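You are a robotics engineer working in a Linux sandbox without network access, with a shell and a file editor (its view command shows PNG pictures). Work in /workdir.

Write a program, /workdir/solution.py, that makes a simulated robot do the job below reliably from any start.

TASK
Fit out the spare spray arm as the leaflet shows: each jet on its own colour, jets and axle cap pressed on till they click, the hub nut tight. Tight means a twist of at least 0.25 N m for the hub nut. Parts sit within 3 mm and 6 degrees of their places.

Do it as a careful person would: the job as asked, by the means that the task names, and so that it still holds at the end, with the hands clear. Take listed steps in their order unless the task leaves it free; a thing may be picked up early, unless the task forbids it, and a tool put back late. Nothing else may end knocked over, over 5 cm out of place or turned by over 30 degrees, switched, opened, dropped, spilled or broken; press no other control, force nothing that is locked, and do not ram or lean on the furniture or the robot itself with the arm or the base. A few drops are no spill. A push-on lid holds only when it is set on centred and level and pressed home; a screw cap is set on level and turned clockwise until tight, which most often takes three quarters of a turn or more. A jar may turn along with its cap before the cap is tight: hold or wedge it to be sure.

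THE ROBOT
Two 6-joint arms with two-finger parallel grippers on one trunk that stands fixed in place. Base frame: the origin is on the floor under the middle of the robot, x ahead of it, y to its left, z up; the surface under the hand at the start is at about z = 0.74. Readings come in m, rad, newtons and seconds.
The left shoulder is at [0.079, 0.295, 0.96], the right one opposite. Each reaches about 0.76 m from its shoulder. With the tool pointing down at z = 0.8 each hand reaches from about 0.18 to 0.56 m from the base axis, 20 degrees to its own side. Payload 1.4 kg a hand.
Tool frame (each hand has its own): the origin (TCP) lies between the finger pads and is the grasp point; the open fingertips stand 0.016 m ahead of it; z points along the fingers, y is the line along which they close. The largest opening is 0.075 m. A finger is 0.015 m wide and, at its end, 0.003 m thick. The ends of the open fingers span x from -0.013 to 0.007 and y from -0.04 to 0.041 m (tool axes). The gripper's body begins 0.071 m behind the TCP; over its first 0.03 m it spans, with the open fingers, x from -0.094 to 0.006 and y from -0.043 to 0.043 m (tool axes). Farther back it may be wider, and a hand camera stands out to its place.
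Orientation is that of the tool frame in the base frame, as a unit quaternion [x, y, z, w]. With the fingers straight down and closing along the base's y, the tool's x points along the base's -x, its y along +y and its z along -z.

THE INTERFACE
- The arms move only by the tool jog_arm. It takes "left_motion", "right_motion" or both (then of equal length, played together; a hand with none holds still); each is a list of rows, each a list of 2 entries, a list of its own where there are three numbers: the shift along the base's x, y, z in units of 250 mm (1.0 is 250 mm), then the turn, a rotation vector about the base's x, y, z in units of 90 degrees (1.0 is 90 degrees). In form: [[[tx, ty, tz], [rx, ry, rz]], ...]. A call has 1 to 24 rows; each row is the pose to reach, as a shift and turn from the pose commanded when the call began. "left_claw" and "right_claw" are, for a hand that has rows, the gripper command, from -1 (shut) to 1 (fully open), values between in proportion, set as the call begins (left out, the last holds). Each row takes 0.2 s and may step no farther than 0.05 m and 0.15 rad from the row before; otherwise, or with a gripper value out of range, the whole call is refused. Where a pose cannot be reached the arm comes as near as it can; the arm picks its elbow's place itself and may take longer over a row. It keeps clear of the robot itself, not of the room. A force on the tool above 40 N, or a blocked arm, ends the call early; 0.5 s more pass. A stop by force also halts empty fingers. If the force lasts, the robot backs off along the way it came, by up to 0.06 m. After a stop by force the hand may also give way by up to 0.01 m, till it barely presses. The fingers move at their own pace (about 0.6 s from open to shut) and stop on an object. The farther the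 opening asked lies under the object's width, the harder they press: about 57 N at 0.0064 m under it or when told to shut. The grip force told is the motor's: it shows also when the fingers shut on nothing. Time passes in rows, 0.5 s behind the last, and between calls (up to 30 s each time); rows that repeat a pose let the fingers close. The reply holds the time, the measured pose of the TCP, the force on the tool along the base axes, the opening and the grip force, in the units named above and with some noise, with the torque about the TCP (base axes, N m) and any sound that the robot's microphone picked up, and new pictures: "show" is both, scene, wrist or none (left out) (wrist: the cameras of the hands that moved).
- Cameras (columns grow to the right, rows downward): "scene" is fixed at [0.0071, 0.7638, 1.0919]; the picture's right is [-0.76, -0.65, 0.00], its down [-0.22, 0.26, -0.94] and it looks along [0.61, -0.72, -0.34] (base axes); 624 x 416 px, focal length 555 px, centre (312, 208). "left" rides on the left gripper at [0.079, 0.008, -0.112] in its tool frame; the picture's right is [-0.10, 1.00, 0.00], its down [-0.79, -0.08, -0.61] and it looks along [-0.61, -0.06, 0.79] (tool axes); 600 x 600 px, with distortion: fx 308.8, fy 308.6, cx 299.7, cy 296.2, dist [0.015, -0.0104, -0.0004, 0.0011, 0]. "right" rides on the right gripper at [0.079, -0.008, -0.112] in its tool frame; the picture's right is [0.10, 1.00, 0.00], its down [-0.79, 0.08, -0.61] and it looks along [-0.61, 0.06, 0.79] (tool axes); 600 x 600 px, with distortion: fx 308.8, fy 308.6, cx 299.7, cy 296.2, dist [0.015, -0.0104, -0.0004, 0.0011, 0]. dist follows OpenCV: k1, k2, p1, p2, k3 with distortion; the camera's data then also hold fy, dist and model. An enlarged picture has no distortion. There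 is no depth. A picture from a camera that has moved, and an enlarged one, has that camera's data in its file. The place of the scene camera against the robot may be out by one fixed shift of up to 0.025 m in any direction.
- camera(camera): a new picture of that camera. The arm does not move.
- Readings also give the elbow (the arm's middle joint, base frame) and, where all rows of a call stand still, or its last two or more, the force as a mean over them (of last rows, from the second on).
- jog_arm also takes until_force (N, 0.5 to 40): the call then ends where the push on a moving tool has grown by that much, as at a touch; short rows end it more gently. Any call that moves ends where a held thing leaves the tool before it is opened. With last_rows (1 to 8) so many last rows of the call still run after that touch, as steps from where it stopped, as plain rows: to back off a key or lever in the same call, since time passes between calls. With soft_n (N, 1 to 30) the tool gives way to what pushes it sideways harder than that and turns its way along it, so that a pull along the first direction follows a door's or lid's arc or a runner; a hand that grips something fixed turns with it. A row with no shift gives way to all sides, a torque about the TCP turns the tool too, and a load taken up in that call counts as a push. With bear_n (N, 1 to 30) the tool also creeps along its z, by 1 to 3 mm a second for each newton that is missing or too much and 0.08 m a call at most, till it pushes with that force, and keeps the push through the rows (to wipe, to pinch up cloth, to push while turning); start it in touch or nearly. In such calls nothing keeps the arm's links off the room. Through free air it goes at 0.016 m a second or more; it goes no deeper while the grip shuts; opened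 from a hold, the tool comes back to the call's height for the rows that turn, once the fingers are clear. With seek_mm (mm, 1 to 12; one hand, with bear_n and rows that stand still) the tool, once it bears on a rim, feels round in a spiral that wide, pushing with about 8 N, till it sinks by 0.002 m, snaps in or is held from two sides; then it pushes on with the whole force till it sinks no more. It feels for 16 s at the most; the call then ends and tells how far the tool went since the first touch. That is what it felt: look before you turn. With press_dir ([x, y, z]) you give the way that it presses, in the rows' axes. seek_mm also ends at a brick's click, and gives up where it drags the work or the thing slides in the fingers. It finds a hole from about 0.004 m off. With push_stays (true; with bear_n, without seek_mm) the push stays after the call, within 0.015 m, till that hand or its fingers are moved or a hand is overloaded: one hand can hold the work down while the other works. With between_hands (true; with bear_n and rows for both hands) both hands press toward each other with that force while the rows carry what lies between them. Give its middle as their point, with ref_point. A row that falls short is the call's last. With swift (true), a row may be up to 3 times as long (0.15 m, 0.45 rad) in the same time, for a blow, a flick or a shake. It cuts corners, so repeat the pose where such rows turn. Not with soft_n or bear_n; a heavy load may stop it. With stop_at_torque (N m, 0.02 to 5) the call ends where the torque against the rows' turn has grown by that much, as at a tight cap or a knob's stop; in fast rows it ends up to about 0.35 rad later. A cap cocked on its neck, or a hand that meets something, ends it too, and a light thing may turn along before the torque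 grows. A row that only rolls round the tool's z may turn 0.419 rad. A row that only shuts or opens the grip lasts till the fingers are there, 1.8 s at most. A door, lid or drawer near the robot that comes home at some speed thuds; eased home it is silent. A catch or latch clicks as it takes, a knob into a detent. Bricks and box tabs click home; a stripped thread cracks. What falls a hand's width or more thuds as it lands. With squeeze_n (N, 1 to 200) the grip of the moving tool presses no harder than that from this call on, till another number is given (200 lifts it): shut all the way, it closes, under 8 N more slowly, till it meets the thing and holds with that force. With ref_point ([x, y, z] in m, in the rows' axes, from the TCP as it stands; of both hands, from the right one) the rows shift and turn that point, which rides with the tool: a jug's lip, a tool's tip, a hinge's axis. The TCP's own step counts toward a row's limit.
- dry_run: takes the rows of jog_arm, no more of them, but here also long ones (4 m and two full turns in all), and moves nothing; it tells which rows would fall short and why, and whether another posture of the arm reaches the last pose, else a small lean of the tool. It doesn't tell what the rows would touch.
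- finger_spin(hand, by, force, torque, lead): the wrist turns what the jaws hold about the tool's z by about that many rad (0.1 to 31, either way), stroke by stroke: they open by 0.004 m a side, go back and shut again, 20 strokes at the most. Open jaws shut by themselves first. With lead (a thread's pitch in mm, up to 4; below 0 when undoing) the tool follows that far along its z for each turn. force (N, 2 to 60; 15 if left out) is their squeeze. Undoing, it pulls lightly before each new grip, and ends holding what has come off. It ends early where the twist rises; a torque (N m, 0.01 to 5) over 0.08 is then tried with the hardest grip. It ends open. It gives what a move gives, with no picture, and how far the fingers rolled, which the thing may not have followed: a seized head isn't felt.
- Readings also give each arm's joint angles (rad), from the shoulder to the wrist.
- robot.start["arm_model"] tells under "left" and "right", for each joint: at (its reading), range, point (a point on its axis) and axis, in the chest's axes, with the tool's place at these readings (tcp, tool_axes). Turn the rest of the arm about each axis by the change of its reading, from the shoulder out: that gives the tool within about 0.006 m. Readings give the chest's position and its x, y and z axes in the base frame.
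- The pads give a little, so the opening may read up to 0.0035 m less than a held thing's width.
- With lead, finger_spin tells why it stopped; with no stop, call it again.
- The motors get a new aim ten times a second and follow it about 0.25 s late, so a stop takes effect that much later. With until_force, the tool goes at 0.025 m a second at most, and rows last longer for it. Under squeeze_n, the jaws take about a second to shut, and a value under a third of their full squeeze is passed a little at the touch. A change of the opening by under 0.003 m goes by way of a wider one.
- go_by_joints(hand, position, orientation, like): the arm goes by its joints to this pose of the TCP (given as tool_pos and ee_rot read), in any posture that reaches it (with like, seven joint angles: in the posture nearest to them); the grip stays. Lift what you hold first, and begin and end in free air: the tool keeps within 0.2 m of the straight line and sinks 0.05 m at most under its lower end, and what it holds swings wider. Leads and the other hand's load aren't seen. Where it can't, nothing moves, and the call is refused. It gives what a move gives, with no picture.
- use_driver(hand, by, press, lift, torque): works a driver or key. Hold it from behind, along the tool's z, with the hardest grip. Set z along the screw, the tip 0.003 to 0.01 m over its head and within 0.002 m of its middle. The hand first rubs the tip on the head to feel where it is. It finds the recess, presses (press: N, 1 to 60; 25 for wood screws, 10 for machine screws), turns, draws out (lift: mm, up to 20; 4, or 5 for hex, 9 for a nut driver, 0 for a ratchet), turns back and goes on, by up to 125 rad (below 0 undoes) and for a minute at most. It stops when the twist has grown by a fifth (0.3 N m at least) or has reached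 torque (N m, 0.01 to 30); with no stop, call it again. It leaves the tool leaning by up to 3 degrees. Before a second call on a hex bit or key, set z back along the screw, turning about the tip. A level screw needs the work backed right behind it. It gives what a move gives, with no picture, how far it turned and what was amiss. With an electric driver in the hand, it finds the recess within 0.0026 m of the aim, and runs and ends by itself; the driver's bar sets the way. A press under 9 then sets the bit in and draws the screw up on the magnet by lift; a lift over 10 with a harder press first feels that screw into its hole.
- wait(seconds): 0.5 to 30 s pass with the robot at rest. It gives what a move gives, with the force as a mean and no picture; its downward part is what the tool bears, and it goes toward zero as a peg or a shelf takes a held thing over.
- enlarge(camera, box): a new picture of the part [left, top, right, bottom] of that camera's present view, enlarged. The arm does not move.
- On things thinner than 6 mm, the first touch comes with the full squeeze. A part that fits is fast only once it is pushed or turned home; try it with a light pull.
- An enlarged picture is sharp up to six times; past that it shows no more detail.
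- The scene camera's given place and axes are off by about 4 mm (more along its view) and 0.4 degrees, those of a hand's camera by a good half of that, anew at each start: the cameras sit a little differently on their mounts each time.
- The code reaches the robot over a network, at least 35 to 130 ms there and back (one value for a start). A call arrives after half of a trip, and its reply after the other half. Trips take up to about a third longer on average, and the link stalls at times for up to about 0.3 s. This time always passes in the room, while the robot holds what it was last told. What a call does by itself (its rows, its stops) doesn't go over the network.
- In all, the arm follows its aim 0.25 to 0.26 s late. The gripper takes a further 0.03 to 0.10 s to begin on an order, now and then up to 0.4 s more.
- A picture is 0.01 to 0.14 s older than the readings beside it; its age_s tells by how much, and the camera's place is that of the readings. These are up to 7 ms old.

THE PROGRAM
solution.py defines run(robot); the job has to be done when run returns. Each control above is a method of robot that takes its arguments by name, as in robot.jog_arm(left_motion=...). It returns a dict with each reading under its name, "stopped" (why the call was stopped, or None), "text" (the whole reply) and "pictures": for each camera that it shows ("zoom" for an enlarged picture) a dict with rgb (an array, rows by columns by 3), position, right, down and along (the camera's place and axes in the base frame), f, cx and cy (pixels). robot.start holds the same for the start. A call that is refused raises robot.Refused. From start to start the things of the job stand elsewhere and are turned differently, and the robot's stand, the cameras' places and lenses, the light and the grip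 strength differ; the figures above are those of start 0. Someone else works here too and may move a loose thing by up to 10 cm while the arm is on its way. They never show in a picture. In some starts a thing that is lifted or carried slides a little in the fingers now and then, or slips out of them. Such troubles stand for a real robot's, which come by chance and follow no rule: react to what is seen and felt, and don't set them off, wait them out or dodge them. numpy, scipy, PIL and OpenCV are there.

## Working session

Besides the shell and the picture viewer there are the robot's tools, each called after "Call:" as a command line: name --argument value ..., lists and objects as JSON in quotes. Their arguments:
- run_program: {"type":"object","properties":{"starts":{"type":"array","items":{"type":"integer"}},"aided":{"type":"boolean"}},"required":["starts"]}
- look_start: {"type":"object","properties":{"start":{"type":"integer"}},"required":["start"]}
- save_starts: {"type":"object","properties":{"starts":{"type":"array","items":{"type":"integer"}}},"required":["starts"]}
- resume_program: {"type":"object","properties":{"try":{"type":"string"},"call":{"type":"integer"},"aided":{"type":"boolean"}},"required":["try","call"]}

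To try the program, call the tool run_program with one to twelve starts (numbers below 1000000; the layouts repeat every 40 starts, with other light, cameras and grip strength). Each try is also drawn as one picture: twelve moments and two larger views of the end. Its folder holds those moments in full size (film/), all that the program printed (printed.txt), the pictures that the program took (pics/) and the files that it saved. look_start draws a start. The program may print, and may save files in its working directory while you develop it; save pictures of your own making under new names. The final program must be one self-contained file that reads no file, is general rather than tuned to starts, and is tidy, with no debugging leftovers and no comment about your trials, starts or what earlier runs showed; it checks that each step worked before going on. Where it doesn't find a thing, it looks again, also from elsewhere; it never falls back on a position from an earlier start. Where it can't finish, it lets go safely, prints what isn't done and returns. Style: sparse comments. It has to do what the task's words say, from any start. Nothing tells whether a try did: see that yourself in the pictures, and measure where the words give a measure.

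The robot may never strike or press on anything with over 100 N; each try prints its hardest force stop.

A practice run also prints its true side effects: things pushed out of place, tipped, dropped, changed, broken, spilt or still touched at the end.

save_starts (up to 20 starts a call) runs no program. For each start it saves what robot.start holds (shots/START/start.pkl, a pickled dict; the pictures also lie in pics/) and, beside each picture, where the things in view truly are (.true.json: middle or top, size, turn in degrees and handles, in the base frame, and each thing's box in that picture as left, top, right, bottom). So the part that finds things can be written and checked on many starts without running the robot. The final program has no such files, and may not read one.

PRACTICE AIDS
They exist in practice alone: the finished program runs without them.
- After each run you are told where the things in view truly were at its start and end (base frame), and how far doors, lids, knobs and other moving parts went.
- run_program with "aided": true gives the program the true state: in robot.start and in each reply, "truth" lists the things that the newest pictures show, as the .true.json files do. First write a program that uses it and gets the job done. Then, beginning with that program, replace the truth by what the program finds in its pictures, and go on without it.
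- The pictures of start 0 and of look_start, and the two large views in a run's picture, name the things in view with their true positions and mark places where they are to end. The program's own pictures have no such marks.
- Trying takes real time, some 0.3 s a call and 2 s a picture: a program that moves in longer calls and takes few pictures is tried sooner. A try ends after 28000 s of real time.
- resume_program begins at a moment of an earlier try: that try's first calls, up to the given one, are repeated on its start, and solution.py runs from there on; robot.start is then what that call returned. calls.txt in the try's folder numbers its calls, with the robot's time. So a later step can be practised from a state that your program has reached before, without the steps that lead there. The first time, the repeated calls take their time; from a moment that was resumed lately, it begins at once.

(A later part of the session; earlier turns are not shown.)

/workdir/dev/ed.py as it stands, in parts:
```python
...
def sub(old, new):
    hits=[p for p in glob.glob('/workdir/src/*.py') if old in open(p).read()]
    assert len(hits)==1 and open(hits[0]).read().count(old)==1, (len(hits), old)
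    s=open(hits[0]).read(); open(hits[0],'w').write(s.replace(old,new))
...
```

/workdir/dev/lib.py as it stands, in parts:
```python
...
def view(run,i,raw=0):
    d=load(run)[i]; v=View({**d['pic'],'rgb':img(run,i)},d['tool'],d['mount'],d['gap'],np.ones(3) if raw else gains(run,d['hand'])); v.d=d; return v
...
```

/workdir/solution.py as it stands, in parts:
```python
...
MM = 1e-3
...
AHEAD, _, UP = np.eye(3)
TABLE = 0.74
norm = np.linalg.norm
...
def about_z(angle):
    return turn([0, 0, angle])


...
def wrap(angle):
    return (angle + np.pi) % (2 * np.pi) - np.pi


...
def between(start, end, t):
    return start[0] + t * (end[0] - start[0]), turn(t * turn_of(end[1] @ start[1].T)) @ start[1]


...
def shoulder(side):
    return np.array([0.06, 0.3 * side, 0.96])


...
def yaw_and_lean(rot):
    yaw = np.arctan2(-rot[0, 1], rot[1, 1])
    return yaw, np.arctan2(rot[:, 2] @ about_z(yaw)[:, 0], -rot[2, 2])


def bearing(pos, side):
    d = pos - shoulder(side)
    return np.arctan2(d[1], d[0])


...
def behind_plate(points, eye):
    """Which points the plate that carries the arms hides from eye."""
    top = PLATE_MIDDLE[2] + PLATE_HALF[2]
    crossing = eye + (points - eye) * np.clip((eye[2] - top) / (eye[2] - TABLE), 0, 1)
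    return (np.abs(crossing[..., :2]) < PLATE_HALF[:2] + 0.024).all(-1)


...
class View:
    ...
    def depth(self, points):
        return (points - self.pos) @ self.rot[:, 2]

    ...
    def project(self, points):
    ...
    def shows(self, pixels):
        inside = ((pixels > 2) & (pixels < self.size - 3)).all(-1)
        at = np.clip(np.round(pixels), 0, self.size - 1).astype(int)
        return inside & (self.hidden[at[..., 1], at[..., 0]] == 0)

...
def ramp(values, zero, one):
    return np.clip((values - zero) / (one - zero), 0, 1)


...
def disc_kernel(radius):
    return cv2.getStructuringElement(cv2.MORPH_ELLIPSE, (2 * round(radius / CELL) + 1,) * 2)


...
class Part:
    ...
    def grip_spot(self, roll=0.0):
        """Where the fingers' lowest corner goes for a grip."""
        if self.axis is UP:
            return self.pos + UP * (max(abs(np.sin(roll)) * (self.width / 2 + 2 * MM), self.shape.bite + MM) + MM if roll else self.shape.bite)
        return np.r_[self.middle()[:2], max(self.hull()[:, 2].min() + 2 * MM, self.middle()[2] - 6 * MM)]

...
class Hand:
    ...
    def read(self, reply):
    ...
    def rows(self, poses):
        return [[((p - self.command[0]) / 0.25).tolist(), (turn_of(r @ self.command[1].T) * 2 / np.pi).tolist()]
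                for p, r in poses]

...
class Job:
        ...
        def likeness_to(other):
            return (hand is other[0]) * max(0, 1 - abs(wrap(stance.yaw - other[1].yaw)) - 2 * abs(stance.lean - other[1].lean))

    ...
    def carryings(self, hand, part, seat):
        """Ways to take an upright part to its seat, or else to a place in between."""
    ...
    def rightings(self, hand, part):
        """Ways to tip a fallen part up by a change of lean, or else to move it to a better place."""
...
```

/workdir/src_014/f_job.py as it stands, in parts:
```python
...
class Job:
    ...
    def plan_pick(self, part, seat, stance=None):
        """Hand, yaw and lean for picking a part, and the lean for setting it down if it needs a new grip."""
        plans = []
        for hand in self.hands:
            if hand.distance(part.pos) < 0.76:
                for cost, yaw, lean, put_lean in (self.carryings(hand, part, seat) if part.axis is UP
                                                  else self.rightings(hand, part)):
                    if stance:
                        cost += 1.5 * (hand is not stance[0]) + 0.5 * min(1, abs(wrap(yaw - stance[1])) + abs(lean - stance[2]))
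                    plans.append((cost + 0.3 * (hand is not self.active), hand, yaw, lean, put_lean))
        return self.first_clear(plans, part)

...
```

```bash
cd /workdir; cat src/e_hand.py; sed -n 279,320p src/f_job.py
```

```text
# ---------------------------------------------------------------- arms

class Setback(Exception):
    """A step did not work out."""


class Calibration:
    """Kalman filter over the errors of both robot arms and the spray arm's place on the table."""

    def __init__(self):
        self.reset()

    def reset(self):
        self.state = np.r_[ERROR_MEAN, ERROR_MEAN, 0.5, 0, 0]
        self.covariance = np.diag(np.r_[ERROR_SPREAD, ERROR_SPREAD, 1, 1, 3] ** 2)

    @staticmethod
    def span(side):
        return slice(0, 15) if side > 0 else slice(15, 30)

    def errors(self, side):
        return self.state[self.span(side)]

    def arm_pose(self, state=None):
        x, y, yaw = (self.state if state is None else state)[30:]
        return np.array([x, y, TABLE]), about_z(yaw)

    def loosen_arm(self, shift):
        self.covariance[30:, 30:] += np.diag([shift, shift, 4 * shift]) ** 2

    def update(self, side, reading, view, fit):
        """Takes in a sighting of the spray arm; returns its pose as that hand now finds it."""
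        seen_pos, seen_rot = (fit.pos - view.tool[0]) @ view.tool[1], view.tool[1].T @ fit.rot

        def misfit(state):
            pos, rot = true_pose(*reading, side, state[self.span(side)])
            arm_pos, arm_rot = self.arm_pose(state)
            return np.r_[turn_of(rot @ seen_rot @ arm_rot.T), pos + rot @ seen_pos - arm_pos]

        for moved in 0, 0.004, 0.1:
            self.loosen_arm(moved)
            state = self.state.copy()
            state[32] += wrap(np.arctan2(fit.rot[1, 0], fit.rot[0, 0]) - state[32])
            for _ in range(2):
                left = misfit(state)
                slope = np.stack([(misfit(state + e) - left) * 1e5 for e in np.eye(33) * 1e-5], 1)
                play = slope[:, self.span(side)][:, :6] * BACKLASH
                noise = 2 * fit.covariance + play @ play.T + np.diag([1e-3] * 3 + [3e-4] * 3) ** 2
                weight = np.linalg.inv(slope @ self.covariance @ slope.T + noise)
                surprise = left + slope @ (self.state - state)
                gain = self.covariance @ slope.T @ weight
                state = self.state - gain @ surprise
            if surprise @ weight @ surprise < 25:
                break
        keep = np.eye(33) - gain @ slope
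        self.state, self.covariance = state, keep @ self.covariance @ keep.T + gain @ noise @ gain.T
        left = misfit(state)
        left -= 2 * fit.covariance @ np.linalg.solve(noise, left)
        pos, rot = self.arm_pose()
        return pos + left[3:], turn(left[:3]) @ rot


Stance = namedtuple("Stance", "yaw lean slide roll", defaults=(0.0, 0.0))


def grip_pose(spot, yaw, lean, slide=0.0, roll=0.0):
    """The tool's pose for a grip round the plumb line through spot, its lowest corner at that height."""
    rot = tool_rotation(yaw, lean) @ about_z(roll)
    if lean >= 0:
        corner, short = FINGER[3] * [1, 0, 1], np.interp(lean / DEG, [0, 20, 35, 45], [6.9, 3.5, 1, 0])
    else:
        corner, short = FINGER[1], np.interp(lean / DEG, [-35, -20, 0], [0, -3.5, -7.2])
    return spot + about_z(yaw)[:, 0] * (slide - short * MM) - rot @ corner, rot


def pad_rise(lean, slide):
    """How far above its lowest corner a pad may begin to bear on the part."""
    pos, rot = grip_pose(np.zeros(3), 0, lean, slide)
    along, _, up = (FINGER[[4, 3, 1, 0]] @ rot.T + pos).T
    along[[0, 3]] = min(along[0], along[1] - 1e-6), max(along[3], along[2] + 1e-6)
    return np.interp([-2 * MM, 2 * MM], along, up).max()


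def raised(pose, by):
    return pose[0] + UP * by, pose[1]


class Hand:
    """One arm. Its poses are true ones unless they are called motor poses."""

    def __init__(self, robot, name, calibration):
        self.robot, self.name, self.calibration = robot, name, calibration
        self.side = 1 if name == "left" else -1
        self.sounds = ""
        self.read(robot.start)
        self.command = self.reading
        self.camera_shift, self.gains = np.zeros(3), np.ones(3)
        self.mounts = []
        self.load = None
        self.wide = self.view_of(robot.start["pictures"][name])

    def read(self, reply):
        def get(key):
            return np.array(reply[f"{self.name}_{key}"])

        self.reply = reply
        self.reading = get("tool_pos"), Rotation.from_quat(get("ee_rot")).as_matrix()
        self.force, self.moment = get("contact_force"), get("moment")
        self.gap = float(get("finger_gap"))
        self.sounds += " ".join(line for line in reply["text"].splitlines() if line.startswith("heard"))

    def pose(self):
        return true_pose(*self.reading, self.side, self.calibration.errors(self.side))

    def at(self, point):
        pos, rot = self.pose()
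        return pos + rot @ point

    def motor(self, pos, rot):
        return motor_pose(pos, rot, self.side, self.calibration.errors(self.side))

    def leeway(self, pos, rot):
        return leeway(*self.motor(pos, rot), self.side)

    def strain(self, *poses):
        """The cost of coming near the arm's limits; infinite beyond them."""
        slack, stop, gap = np.min([self.leeway(*pose) for pose in poses], axis=0)
        return (np.interp(slack / MM, [0.3, 3, 7, 15, 35], [3, 1.5, 0.6, 0.2, 0], np.inf)
                + np.interp(stop, [0, 0.1], [0.3, 0], np.inf) + np.interp(gap / MM, [0, 10, 25], [4, 0.6, 0], np.inf))

    def distance(self, point):
        return norm((point - shoulder(self.side))[..., :2], axis=-1)

    def outline(self, gaps):
        """Points on the fingers, the gripper's body and its camera, in the tool's frame."""
        fingers = [(x, sign * (gap / 2 / MM + np.interp(z, [-45, -12, 16], [20, 7, 2.5])), z)
                   for z in (15.9, 13, 10.5, 8, 5.5, 3, 0, -3, -8, -16, -25, -35, -45) for gap in gaps for sign in (1, -1)
                   for x in np.linspace(-7.7 + 0.8 * (z - 15.9), 6.4, 5)]
        body = np.vstack([grid(np.linspace(-94, 8, 7), np.linspace(-half, half, 7), [z]) for half, z in ((60, -60), (45, -100))])
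        motor = grid([-76, -44, -12], [-32, 0, 32], [-135, -170, -200])
        pos, rot = self.mount()
        camera = (grid(*[np.linspace(-12.5, 12.5, 4)] * 3) - [0, 0, 12]) * MM @ rot.T + pos
        return np.vstack([np.vstack([fingers, body, motor]) * MM, camera])

    def carried(self):
        """The load in the base frame."""
        return Part(self.load.kind, self.at(self.load.pos), self.pose()[1] @ self.load.axis)

    def holds(self):
        return self.load is not None and self.gap > 0.6 * self.load.width

    def view_of(self, picture):
        pos, rot = self.reading
        axes = Rotation.from_matrix(np.array([picture[k] for k in ("right", "down", "along")]).T).as_matrix()
        self.mounts.append(np.r_[(picture["position"] - pos) @ rot, turn_of(rot.T @ axes)])
        self.reading = pos, axes @ self.mount()[1].T
        view = View(picture, self.pose(), self.mount(), self.gap, self.gains)
        view.hand, view.reading = self, self.reading
        return view

    def mount(self):
        mount = np.median(self.mounts[:40], axis=0)
        return mount[:3] + self.camera_shift, turn(mount[3:])

    def correct(self, view):
        """Brings an older view up to the present calibration."""
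        view.mount = self.mount()
        view.balance(self.gains)
        view.set_tool(true_pose(*view.reading, self.side, self.calibration.errors(self.side)))
        return view

    def look(self):
        return self.view_of(self.robot.camera(camera=self.name)["pictures"][self.name])

    def look_closely(self, point, radius):
        self.wide.set_tool(self.pose())
        half = int(np.clip(radius * self.wide.scale(point), 50, 200))
        middle = np.clip(self.wide.project(point), half, self.wide.size - half).astype(int)
        box = np.r_[middle - half, middle + half].tolist()
        return self.view_of(self.robot.enlarge(camera=self.name, box=box)["pictures"]["zoom"])

    def rows(self, poses):
        return [[((p - self.command[0]) / 0.25).tolist(), (turn_of(r @ self.command[1].T) * 2 / np.pi).tolist()]
                for p, r in poses]

    def play(self, poses, opening=None, **options):
        """Runs through motor poses; returns why it was stopped, or None."""
        if opening is not None:
            options[self.name + "_claw"] = float(np.clip(opening / 0.0375 - 1, -1, 1))
        for i in range(0, len(poses), 24):
            batch = poses[i:i + 24]
            try:
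                self.read(self.robot.jog_arm(**{self.name + "_motion": self.rows(batch)}, **options))
            except self.robot.Refused as refusal:
                raise Setback(f"a move was refused: {refusal}") from refusal
            stopped = self.reply["stopped"] or ("out of reach" if "out of reach" in self.reply["text"] else None)
            self.command = self.reading if stopped or "bear_n" in options else batch[-1]
            if stopped:
                return stopped
        return None

    def glide(self, goals, step=0.03, swivel=0.12, **options):
        """Straight moves from one motor pose to the next."""
        return self.play([pose for start, end in zip([self.command] + goals, goals)
                          for pose in pace(start, end, self.side, step, swivel)], **options)

    def go(self, *poses, **options):
        """Straight moves that begin in free air."""
        if (norm(self.reading[0] - self.command[0]) > 5 * MM
                or norm(turn_of(self.reading[1] @ self.command[1].T)) > 1.5 * DEG):
            self.command = self.reading
        stopped = self.glide([self.motor(*pose) for pose in poses], **options)
        self.check_load()
        if stopped and norm(self.pose()[0] - poses[-1][0]) > 6 * MM:
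            raise Setback(f"the {self.name} hand was stopped: {stopped}")

    def check_load(self):
        if self.load and not self.holds():
            raise Setback(f"the {self.load.kind} is not in the fingers")

    def shift(self, by, **options):
        return self.glide([(self.command[0] + by, self.command[1])], **options)

    def grip(self, opening, **options):
        return self.play([self.command], opening, **options)

    def sag(self):
        """How far the tool is held up above its command."""
        return self.reading[0][2] - self.command[0][2]

    def bears(self, force=7):
        push, sag = self.force[2], self.sag() / MM
        return push > force and sag > 3 or push > force + 5 and sag > 1.5 or sag > force + 2

    def lower(self, point, goal, step, force=7, until=None):
        """Sinks a point of the tool's frame to goal in short steps; False if it is held up before."""
        for _ in range(60):
            miss = goal - self.at(point)
            if miss[2] > -0.7 * MM or until and until():
                return True
            if self.bears(force) or self.shift(np.r_[0.6 * miss[:2].clip(-0.004, 0.004), max(miss[2], -step)]):
                break
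        return False

    def ease_off(self):
        if self.sag() > 3 * MM or self.bears():
            self.shift(self.reading[0] - self.command[0] + UP * (0.2 * self.sag() - 1.5 * MM))

    def nearest_in_reach(self, pos, rot, slack=0.012, gap=0.012):
        outward = about_z(bearing(pos, self.side))[:, 0]
        for _ in range(2):
            pos = pos - outward * max(0, slack - self.leeway(pos, rot)[0])
        for by in np.arange(0, 0.13, 0.005):
            for way in AHEAD, outward, -outward:
                if (self.leeway(pos + by * way, rot) > [0, 0, gap]).all():
                    return pos + by * way, rot
        return pos, rot

    def route(self, goal, room):
        """Poses that lead up, round the shoulder over what is in the way and down to goal."""
        points = self.outline([max(self.gap, 0.03)])
        if self.load:
            points = np.vstack([points, self.load.hull()])
        ends = self.pose(), goal
        states = np.array([[bearing(pos, self.side), self.distance(pos), pos[2], *yaw_and_lean(rot)] for pos, rot in ends])
        states[:, 3] = states[:, 0] + wrap(states[:, 3] - states[:, 0])
        count = 2 + int(max(norm(goal[0] - ends[0][0]) / 0.025, norm(states[1, 3:] - states[0, 3:]) / 0.11))
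        routes = []
        for bow in 0, 0.04, 0.08, 0.13, 0.2:
            poses = []
            for t in np.linspace(0, 1, count):
                heading, radius, z, yaw, lean = states[0] + t * (states[1] - states[0])
                pos = shoulder(self.side) * [1, 1, 0] + about_z(heading) @ [radius - bow * np.sqrt(4 * t * (1 - t)), 0, z]
                poses.append((pos, tool_rotation(yaw, lean)))
            poses[0], poses[-1] = ends
            clouds = [points @ rot.T + pos for pos, rot in poses]
            level = max(room.level_under(cloud) for cloud in clouds)
            lifts = [max(0, level - cloud[:, 2].min()) for cloud in clouds]
            costs = [room.cost(cloud + UP * lift) for cloud, lift in zip(clouds, lifts)]
            routes.append((max(costs) + bow, [raised(pose, lift) for pose, lift in zip(poses, lifts)]))
            if max(costs) <= max(costs[0], costs[-1]):
                break
        poses = min(routes, key=lambda r: r[0])[1]
        slacks = [max(self.leeway(*poses[i])[0], min(self.leeway(*ends[i])[0], 0.015)) for i in (0, -1)]
        slacks = np.linspace(*np.clip(slacks, 0.001, 0.05) ** 0.5, count) ** 2
        return [self.nearest_in_reach(*pose, slack, 0.02) for pose, slack in zip(poses, slacks)] + [goal]

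    def travel(self, goal, room, **options):
        self.go(*self.route(goal, room), **options)

    def vantage(self, point, height, room, aside=0.0):
        """A pose from which the camera has a clear view of a point on the table, or None."""
        yaw, points = bearing(point, self.side) + aside, self.outline([0.075])
        best = 0.8, None
        for slant, off_axis in grid(np.arange(-20, 53, 8), [14, 7]) * DEG:
            eye = point + height * (UP - np.tan(slant) * about_z(yaw)[:, 0])
            rot = tool_rotation(yaw, slant - off_axis)
            pos = eye - rot @ self.mount()[0]
            cost = 0.8 * (slant - 21 * DEG) ** 2 - 0.1 * off_axis + self.strain((pos, rot))
            if cost < best[0] and eye[0] > 0.195 and not room.cost(points @ rot.T + pos):
                best = cost, (pos, rot)
        return best[1]

    def stances(self, spot, gaps, room, leans, yaws=None, slides=(0.0,), roll=0.0, rise=0.02,
                pose_of=grip_pose, drawback=lambda stance: 0):
        """For each lean the best way to stand at spot, as (cost, stance), the best first."""
        heading, points = bearing(spot, self.side), self.outline(gaps)
        yaws = heading + np.arange(-110, 111, 10) * DEG if yaws is None else np.array(yaws)
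        turns = np.array([about_z(yaw).T for yaw in yaws])
        found = []
        for lean in leans:
            options, best = [], (np.inf, None)
            for slide in slides:
                pos, rot = pose_of(spot, 0, lean, slide, roll)
                costs = (room.cost((points @ rot.T + pos - spot) @ turns + spot) + drawback(Stance(yaws, lean, slide))
                         + 0.4 * wrap(yaws - 0.7 * heading) ** 2 + 4 * (lean - 8 * DEG) ** 2)
                options += [(cost, Stance(yaw, lean, slide, roll)) for cost, yaw in zip(costs, yaws)]
            for cost, stance in sorted(options):
                if cost > best[0]:
                    break
                pose = pose_of(spot, *stance)
                if (leeway(*pose, self.side) > [-0.03, -0.15, -0.035]).all():
                    best = min(best, (cost + self.strain(pose, raised(pose, rise)), stance), key=lambda b: b[0])
            found += [best] * (best[1] is not None)
        return sorted(found)


        axis = unit(axis * ([1, 0, 1] if abs(axis[1]) < 0.75 else [0, 1, 0]))
        hand.load = Part(part.kind, (part.middle() - pos) @ rot * [1, 0, 1] - axis * part.shape.height / 2, axis)
        hand.load.width = min(width, part.width)
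        if hand.gap > (part.width if part.axis is UP and not stance.roll else width) + 0.6 * MM:
            self.let_go(hand, 0.02)
            raise Setback(f"the fingers did not close on the {part.kind} alone")
        self.bench.parts.remove(part)
        hand.check_load()
        hand.shift(UP * 0.02, step=0.007)
        hand.check_load()

    def let_go(self, hand, rise):
        opening, hand.load = hand.load.width + 0.009, None
        hand.ease_off()
        hand.grip(max(opening, hand.gap + 0.009))
        hand.shift(UP * rise, step=0.01)

    def set_down(self, hand, taker, lean=None):
        """Sets the load on a free place that the taker can reach."""
        load, room = hand.load, self.bench.room()
        lean = yaw_and_lean(hand.pose()[1])[1] if lean is None else lean
        points = np.vstack([load.hull(), hand.outline([load.width])])

        def pose_of(spot, yaw, lean, *_):
            rot = tool_rotation(yaw, lean)
            return spot - np.r_[(rot @ load.middle())[:2], (points @ rot[2]).min()], rot

        def awkwardness(stance):
            """A part that stays lying is best tipped up when it lies across the arm's reach."""
            return 2 * (axis[2] < 0.7) * np.abs(np.cos(stance.yaw + np.arctan2(axis[1], axis[0]) - bearing(spot, hand.side)))

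        plans, axis = [], tool_rotation(0, lean) @ load.axis
        for rank, spot in enumerate(self.bench.free_spots([hand, taker])):
            for cost, stance in hand.stances(spot + UP * MM, [load.width + 0.009], room, [lean], pose_of=pose_of, drawback=awkwardness):
                plans.append((cost + 0.1 * rank, pose_of(spot, *stance)))
        if not plans:
            raise Setback(f"there is no room to set the {load.kind} down")
        pose = min(plans, key=lambda plan: plan[0])[1]
        hand.travel(raised(pose, 0.012), room)
        hand.lower(np.zeros(3), pose[0] - UP * 0.012, 0.003)
        hand.ease_off()
        hand.check_load()
```

```bash
cd /workdir/dev; cat ed.py; python3 - <<'E'
from ed import *
sub('''            return self.pos + UP * (max(abs(np.sin(roll)) * (self.width / 2 + 2 * MM), self.shape.bite + MM) + MM if roll else self.shape.bite)
''','''            rolled = max(abs(np.sin(roll)) * (self.width / 2 + 2 * MM), self.shape.bite + MM) + MM
            return self.pos + UP * (rolled if roll else self.shape.bite)
''')
E
cd /workdir; cat src/*.py > solution.py; awk '{ if (length($0) > 125) print FILENAME": "FNR": "length($0) }' solution.py; grep -n 'print(\|open(\|import \|truth\|pickle' solution.py; python3 - <<'E'
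import ast,re
s=open('/workdir/solution.py').read()
t=ast.parse(s)
names=set()
for n in ast.walk(t):
    if isinstance(n,(ast.FunctionDef,ast.ClassDef)): names.add(n.name)
    if isinstance(n,ast.Name) and isinstance(n.ctx,ast.Store): names.add(n.id)
    if isinstance(n,ast.Attribute) and isinstance(n.ctx,ast.Store): names.add(n.attr)
    if isinstance(n,ast.arg): names.add(n.arg)
print([n for n in names if len(re.findall(r'\b'+n+r'\b',s))<2])
# unused locals per function
for f in ast.walk(t):
    if isinstance(f,ast.FunctionDef):
        st={n.id for n in ast.walk(f) if isinstance(n,ast.Name) and isinstance(n.ctx,ast.Store)}|{a.arg for a in f.args.args}
        ld={n.id for n in ast.walk(f) if isinstance(n,ast.Name) and isinstance(n.ctx,ast.Load)}
        u=st-ld-{'_','self'}
        if u: print(f.name,u)
E
grep -n 'bear_n' solution.py
```

```text
import glob
def sub(old, new):
    hits=[p for p in glob.glob('/workdir/src/*.py') if old in open(p).read()]
    assert len(hits)==1 and open(hits[0]).read().count(old)==1, (len(hits), old)
    s=open(hits[0]).read(); open(hits[0],'w').write(s.replace(old,new))
def span(start, end, new):
    hits=[p for p in glob.glob('/workdir/src/*.py') if start in open(p).read()]
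    assert len(hits)==1 and open(hits[0]).read().count(start)==1, (len(hits), start)
    s=open(hits[0]).read(); i=s.index(start); j=s.index(end,i+1) if end else len(s)
    open(hits[0],'w').write(s[:i]+new+s[j:])
solution.py: 657: 130
solution.py: 1211: 129
solution.py: 1614: 127
solution.py: 1619: 130
solution.py: 1711: 136
2:from collections import namedtuple
3:from contextlib import suppress
4:from copy import copy
6:import cv2
7:import numpy as np
8:from scipy.ndimage import gaussian_filter1d
9:from scipy.spatial.transform import Rotation
348:    def footprint(self, cell):
722:    xs, ys = view.footprint(cell)
2013:        print(f"Not done: {', '.join(seat.kind for seat in job.bench.seats if not seat.done)} ({setback}).")
2017:        print(f"The hands may not be clear ({setback}).")
['run']
1269:            self.command = self.reading if stopped or "bear_n" in options else batch[-1]
```

```bash
cd /workdir; awk '{ if (length($0) > 120) print FNR": "$0 }' solution.py
```

```text
173:     return [between(start, end, t) for t in np.interp(np.linspace(0, rows[-1], 1 + int(np.ceil(rows[-1]))), rows, ts)[1:]]
362:         return (self.shows(self.project(points)) & (self.depth(points) > 0.55 * distance) & ~behind_plate(points, self.pos)
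549:     """A part between the fingers, which may have slid or swung there, or None. In their shade colour counts for little."""
552:         fit = fit_part(view, kind, pos + (axis - swung) * SHAPES[kind].height / 2, swung, doubt, spread, axes=view.tool[1])
558:         fits += [attempt(angle, 0.008, [0.04, 0.1, 0.04, 0.004, 0.0003, 0.004]) for angle in np.arange(-36, 37, 12) * DEG]
657:         return ramp(red, 0.24, 0.14) * ramp(yellow + 0.06 * glare, -0.03, 0.04) * ramp(yellow, 0.45, 0.3) * ramp(light, 4.4, 4.95)
839:         self.margins = [(TABLE + cv2.dilate(heights + margin * MM * (heights > 6 * MM), disc_kernel(margin * MM)), weight)
1209:                    for z in (15.9, 13, 10.5, 8, 5.5, 3, 0, -3, -8, -16, -25, -35, -45) for gap in gaps for sign in (1, -1)
1211:         body = np.vstack([grid(np.linspace(-94, 8, 7), np.linspace(-half, half, 7), [z]) for half, z in ((60, -60), (45, -100))])
1337:         states = np.array([[bearing(pos, self.side), self.distance(pos), pos[2], *yaw_and_lean(rot)] for pos, rot in ends])
1345:                 pos = shoulder(self.side) * [1, 1, 0] + about_z(heading) @ [radius - bow * np.sqrt(4 * t * (1 - t)), 0, z]
1460:             fits = [fit] + [fit_arm(view, pos, about_z(by * DEG) @ rot, seats, 0.02, 0.012) for by in (-3, 0, 3) if expected]
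1497:         stubs = [placed(STUBS, (fit.pos, fit.rot)) for fit in (spot_arm(each, self.bench.seats) for each in views) if fit]
1534:                        key=lambda spot: norm(spot - last) + 0.3 * (self.nearest_hand(spot) is not self.nearest_hand(last)))
1609:                             np.arange(-3, 2, 1.5) * MM if roll else SLIDES if cramped else [0.0], roll, drawback=poor_hold)
1614:             return (hand is other[0]) * max(0, 1 - abs(wrap(stance.yaw - other[1].yaw)) - 2 * abs(stance.lean - other[1].lean))
1619:                 for cost, stance, put_lean in self.carryings(hand, part, seat) if part.axis is UP else self.rightings(hand, part):
1620:                     cost += sum(1.5 * likeness_to(grip) for grip in self.failed_grips if norm(grip[2] - part.pos) < 0.03)
1707:             return 2 * (axis[2] < 0.7) * np.abs(np.cos(stance.yaw + np.arctan2(axis[1], axis[0]) - bearing(spot, hand.side)))
1711:             for cost, stance in hand.stances(spot + UP * MM, [load.width + 0.009], room, [lean], pose_of=pose_of, drawback=awkwardness):
1823:         view = hand.look_closely(seat.point(arm, (seat.foot + seat.top + seat.shape.height) / 2), seat.shape.radius + 0.022)
1989:             return hand.motor(centre + about_z(-by) @ (pos - centre) + drift * by / angle - UP * 0.002, about_z(-by) @ rot)
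```

```bash
cd /workdir/dev; cp /workdir/solution.py /tmp/before.py; python3 - <<'E'
from ed import *
sub('''self.reading if stopped or "bear_n" in options else batch[-1]''','''self.reading if stopped else batch[-1]''')
sub('''    return [between(start, end, t) for t in np.interp(np.linspace(0, rows[-1], 1 + int(np.ceil(rows[-1]))), rows, ts)[1:]]
''','''    return [between(start, end, t)
            for t in np.interp(np.linspace(0, rows[-1], 1 + int(np.ceil(rows[-1]))), rows, ts)[1:]]
''')
sub('''        return (self.shows(self.project(points)) & (self.depth(points) > 0.55 * distance) & ~behind_plate(points, self.pos)
''','''        return (self.shows(self.project(points)) & (self.depth(points) > 0.55 * distance)
                & ~behind_plate(points, self.pos)
''')
sub('''    """A part between the fingers, which may have slid or swung there, or None. In their shade colour counts for little."""
''','''    """A part that may have slid or swung between the fingers, or None. In their shade colour counts for little."""
''')
sub('''swung, doubt, spread, axes=view.tool[1])''','''swung, doubt, spread,
                       axes=view.tool[1])''')
sub('''0.004, 0.0003, 0.004]) for angle in''','''0.004, 0.0003, 0.004])
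                 for angle in''')
sub('''        return ramp(red, 0.24, 0.14) * ramp(yellow + 0.06 * glare, -0.03, 0.04) * ramp(yellow, 0.45, 0.3) * ramp(light, 4.4, 4.95)
''','''        return (ramp(red, 0.24, 0.14) * ramp(yellow + 0.06 * glare, -0.03, 0.04) * ramp(yellow, 0.45, 0.3)
                * ramp(light, 4.4, 4.95))
''')
sub('''        self.margins = [(TABLE + cv2.dilate(heights + margin * MM * (heights > 6 * MM), disc_kernel(margin * MM)), weight)
                        for margin, weight in ((0, 6), (2, 1.5), (4, 0.4), (8, 0.1), (16, 0.02))]
''','''        self.margins = [
            (TABLE + cv2.dilate(heights + margin * MM * (heights > 6 * MM), disc_kernel(margin * MM)), weight)
            for margin, weight in ((0, 6), (2, 1.5), (4, 0.4), (8, 0.1), (16, 0.02))]
''')
sub('''-35, -45) for gap in gaps for sign in (1, -1)
                   for x in''','''-35, -45)
                   for gap in gaps for sign in (1, -1) for x in''')
sub('''[z]) for half, z in ((60''','''[z])
                          for half, z in ((60''')
sub('''*yaw_and_lean(rot)] for pos, rot in ends])''','''*yaw_and_lean(rot)]
                           for pos, rot in ends])''')
sub('''                pos = shoulder(self.side) * [1, 1, 0] + about_z(heading) @ [radius - bow * np.sqrt(4 * t * (1 - t)), 0, z]
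''','''                pos = (shoulder(self.side) * [1, 1, 0]
                       + about_z(heading) @ [radius - bow * np.sqrt(4 * t * (1 - t)), 0, z])
''')
sub('''0.02, 0.012) for by in (-3''','''0.02, 0.012)
                            for by in (-3''')
sub('''(fit.pos, fit.rot)) for fit in (spot_arm''','''(fit.pos, fit.rot))
                 for fit in (spot_arm''')
sub('''key=lambda spot: norm(spot - last) + 0.3 * (self''','''key=lambda spot: norm(spot - last)
                       + 0.3 * (self''')
sub('''else [0.0], roll, drawback=poor_hold)''','''else [0.0], roll,
                            drawback=poor_hold)''')
sub('''abs(wrap(stance.yaw - other[1].yaw)) - 2 * abs(stance.lean''','''abs(wrap(stance.yaw - other[1].yaw))
                                            - 2 * abs(stance.lean''')
sub('''in self.carryings(hand, part, seat) if part.axis is UP else self.rightings(hand, part):''','''in (self.carryings(hand, part, seat) if part.axis is UP
                                               else self.rightings(hand, part)):''')
sub('''cost += sum(1.5 * likeness_to(grip) for grip in self.failed_grips if norm''','''cost += sum(1.5 * likeness_to(grip)
                                for grip in self.failed_grips if norm''')
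sub('''np.arctan2(axis[1], axis[0]) - bearing(spot, hand.side)))''','''np.arctan2(axis[1], axis[0])
                                                       - bearing(spot, hand.side)))''')
sub('''room, [lean], pose_of=pose_of, drawback=awkwardness):''','''room, [lean],
                                             pose_of=pose_of, drawback=awkwardness):''')
sub('''seat.shape.height) / 2), seat.shape.radius + 0.022)''','''seat.shape.height) / 2),
                                 seat.shape.radius + 0.022)''')
sub('''- UP * 0.002, about_z(-by) @ rot)''','''- UP * 0.002,
                              about_z(-by) @ rot)''')
E
cd /workdir; cat src/*.py > solution.py; awk '{ if (length($0) > 120) print FNR": "$0 }' solution.py; python3 - <<'E'
import ast,difflib
a=ast.unparse(ast.parse(open('/tmp/before.py').read())).splitlines()
b=ast.unparse(ast.parse(open('/workdir/solution.py').read())).splitlines()
print('\n'.join(l for l in difflib.unified_diff(a,b,n=0,lineterm='')))
E
cp -r src src_033; python3 -c "import solution"; rm -rf __pycache__
```

```text
--- 
+++ 
@@ -470 +470 @@
-    """A part between the fingers, which may have slid or swung there, or None. In their shade colour counts for little."""
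+    """A part that may have slid or swung between the fingers, or None. In their shade colour counts for little."""
@@ -1134 +1134 @@
-            self.command = self.reading if stopped or 'bear_n' in options else batch[-1]
+            self.command = self.reading if stopped else batch[-1]
```

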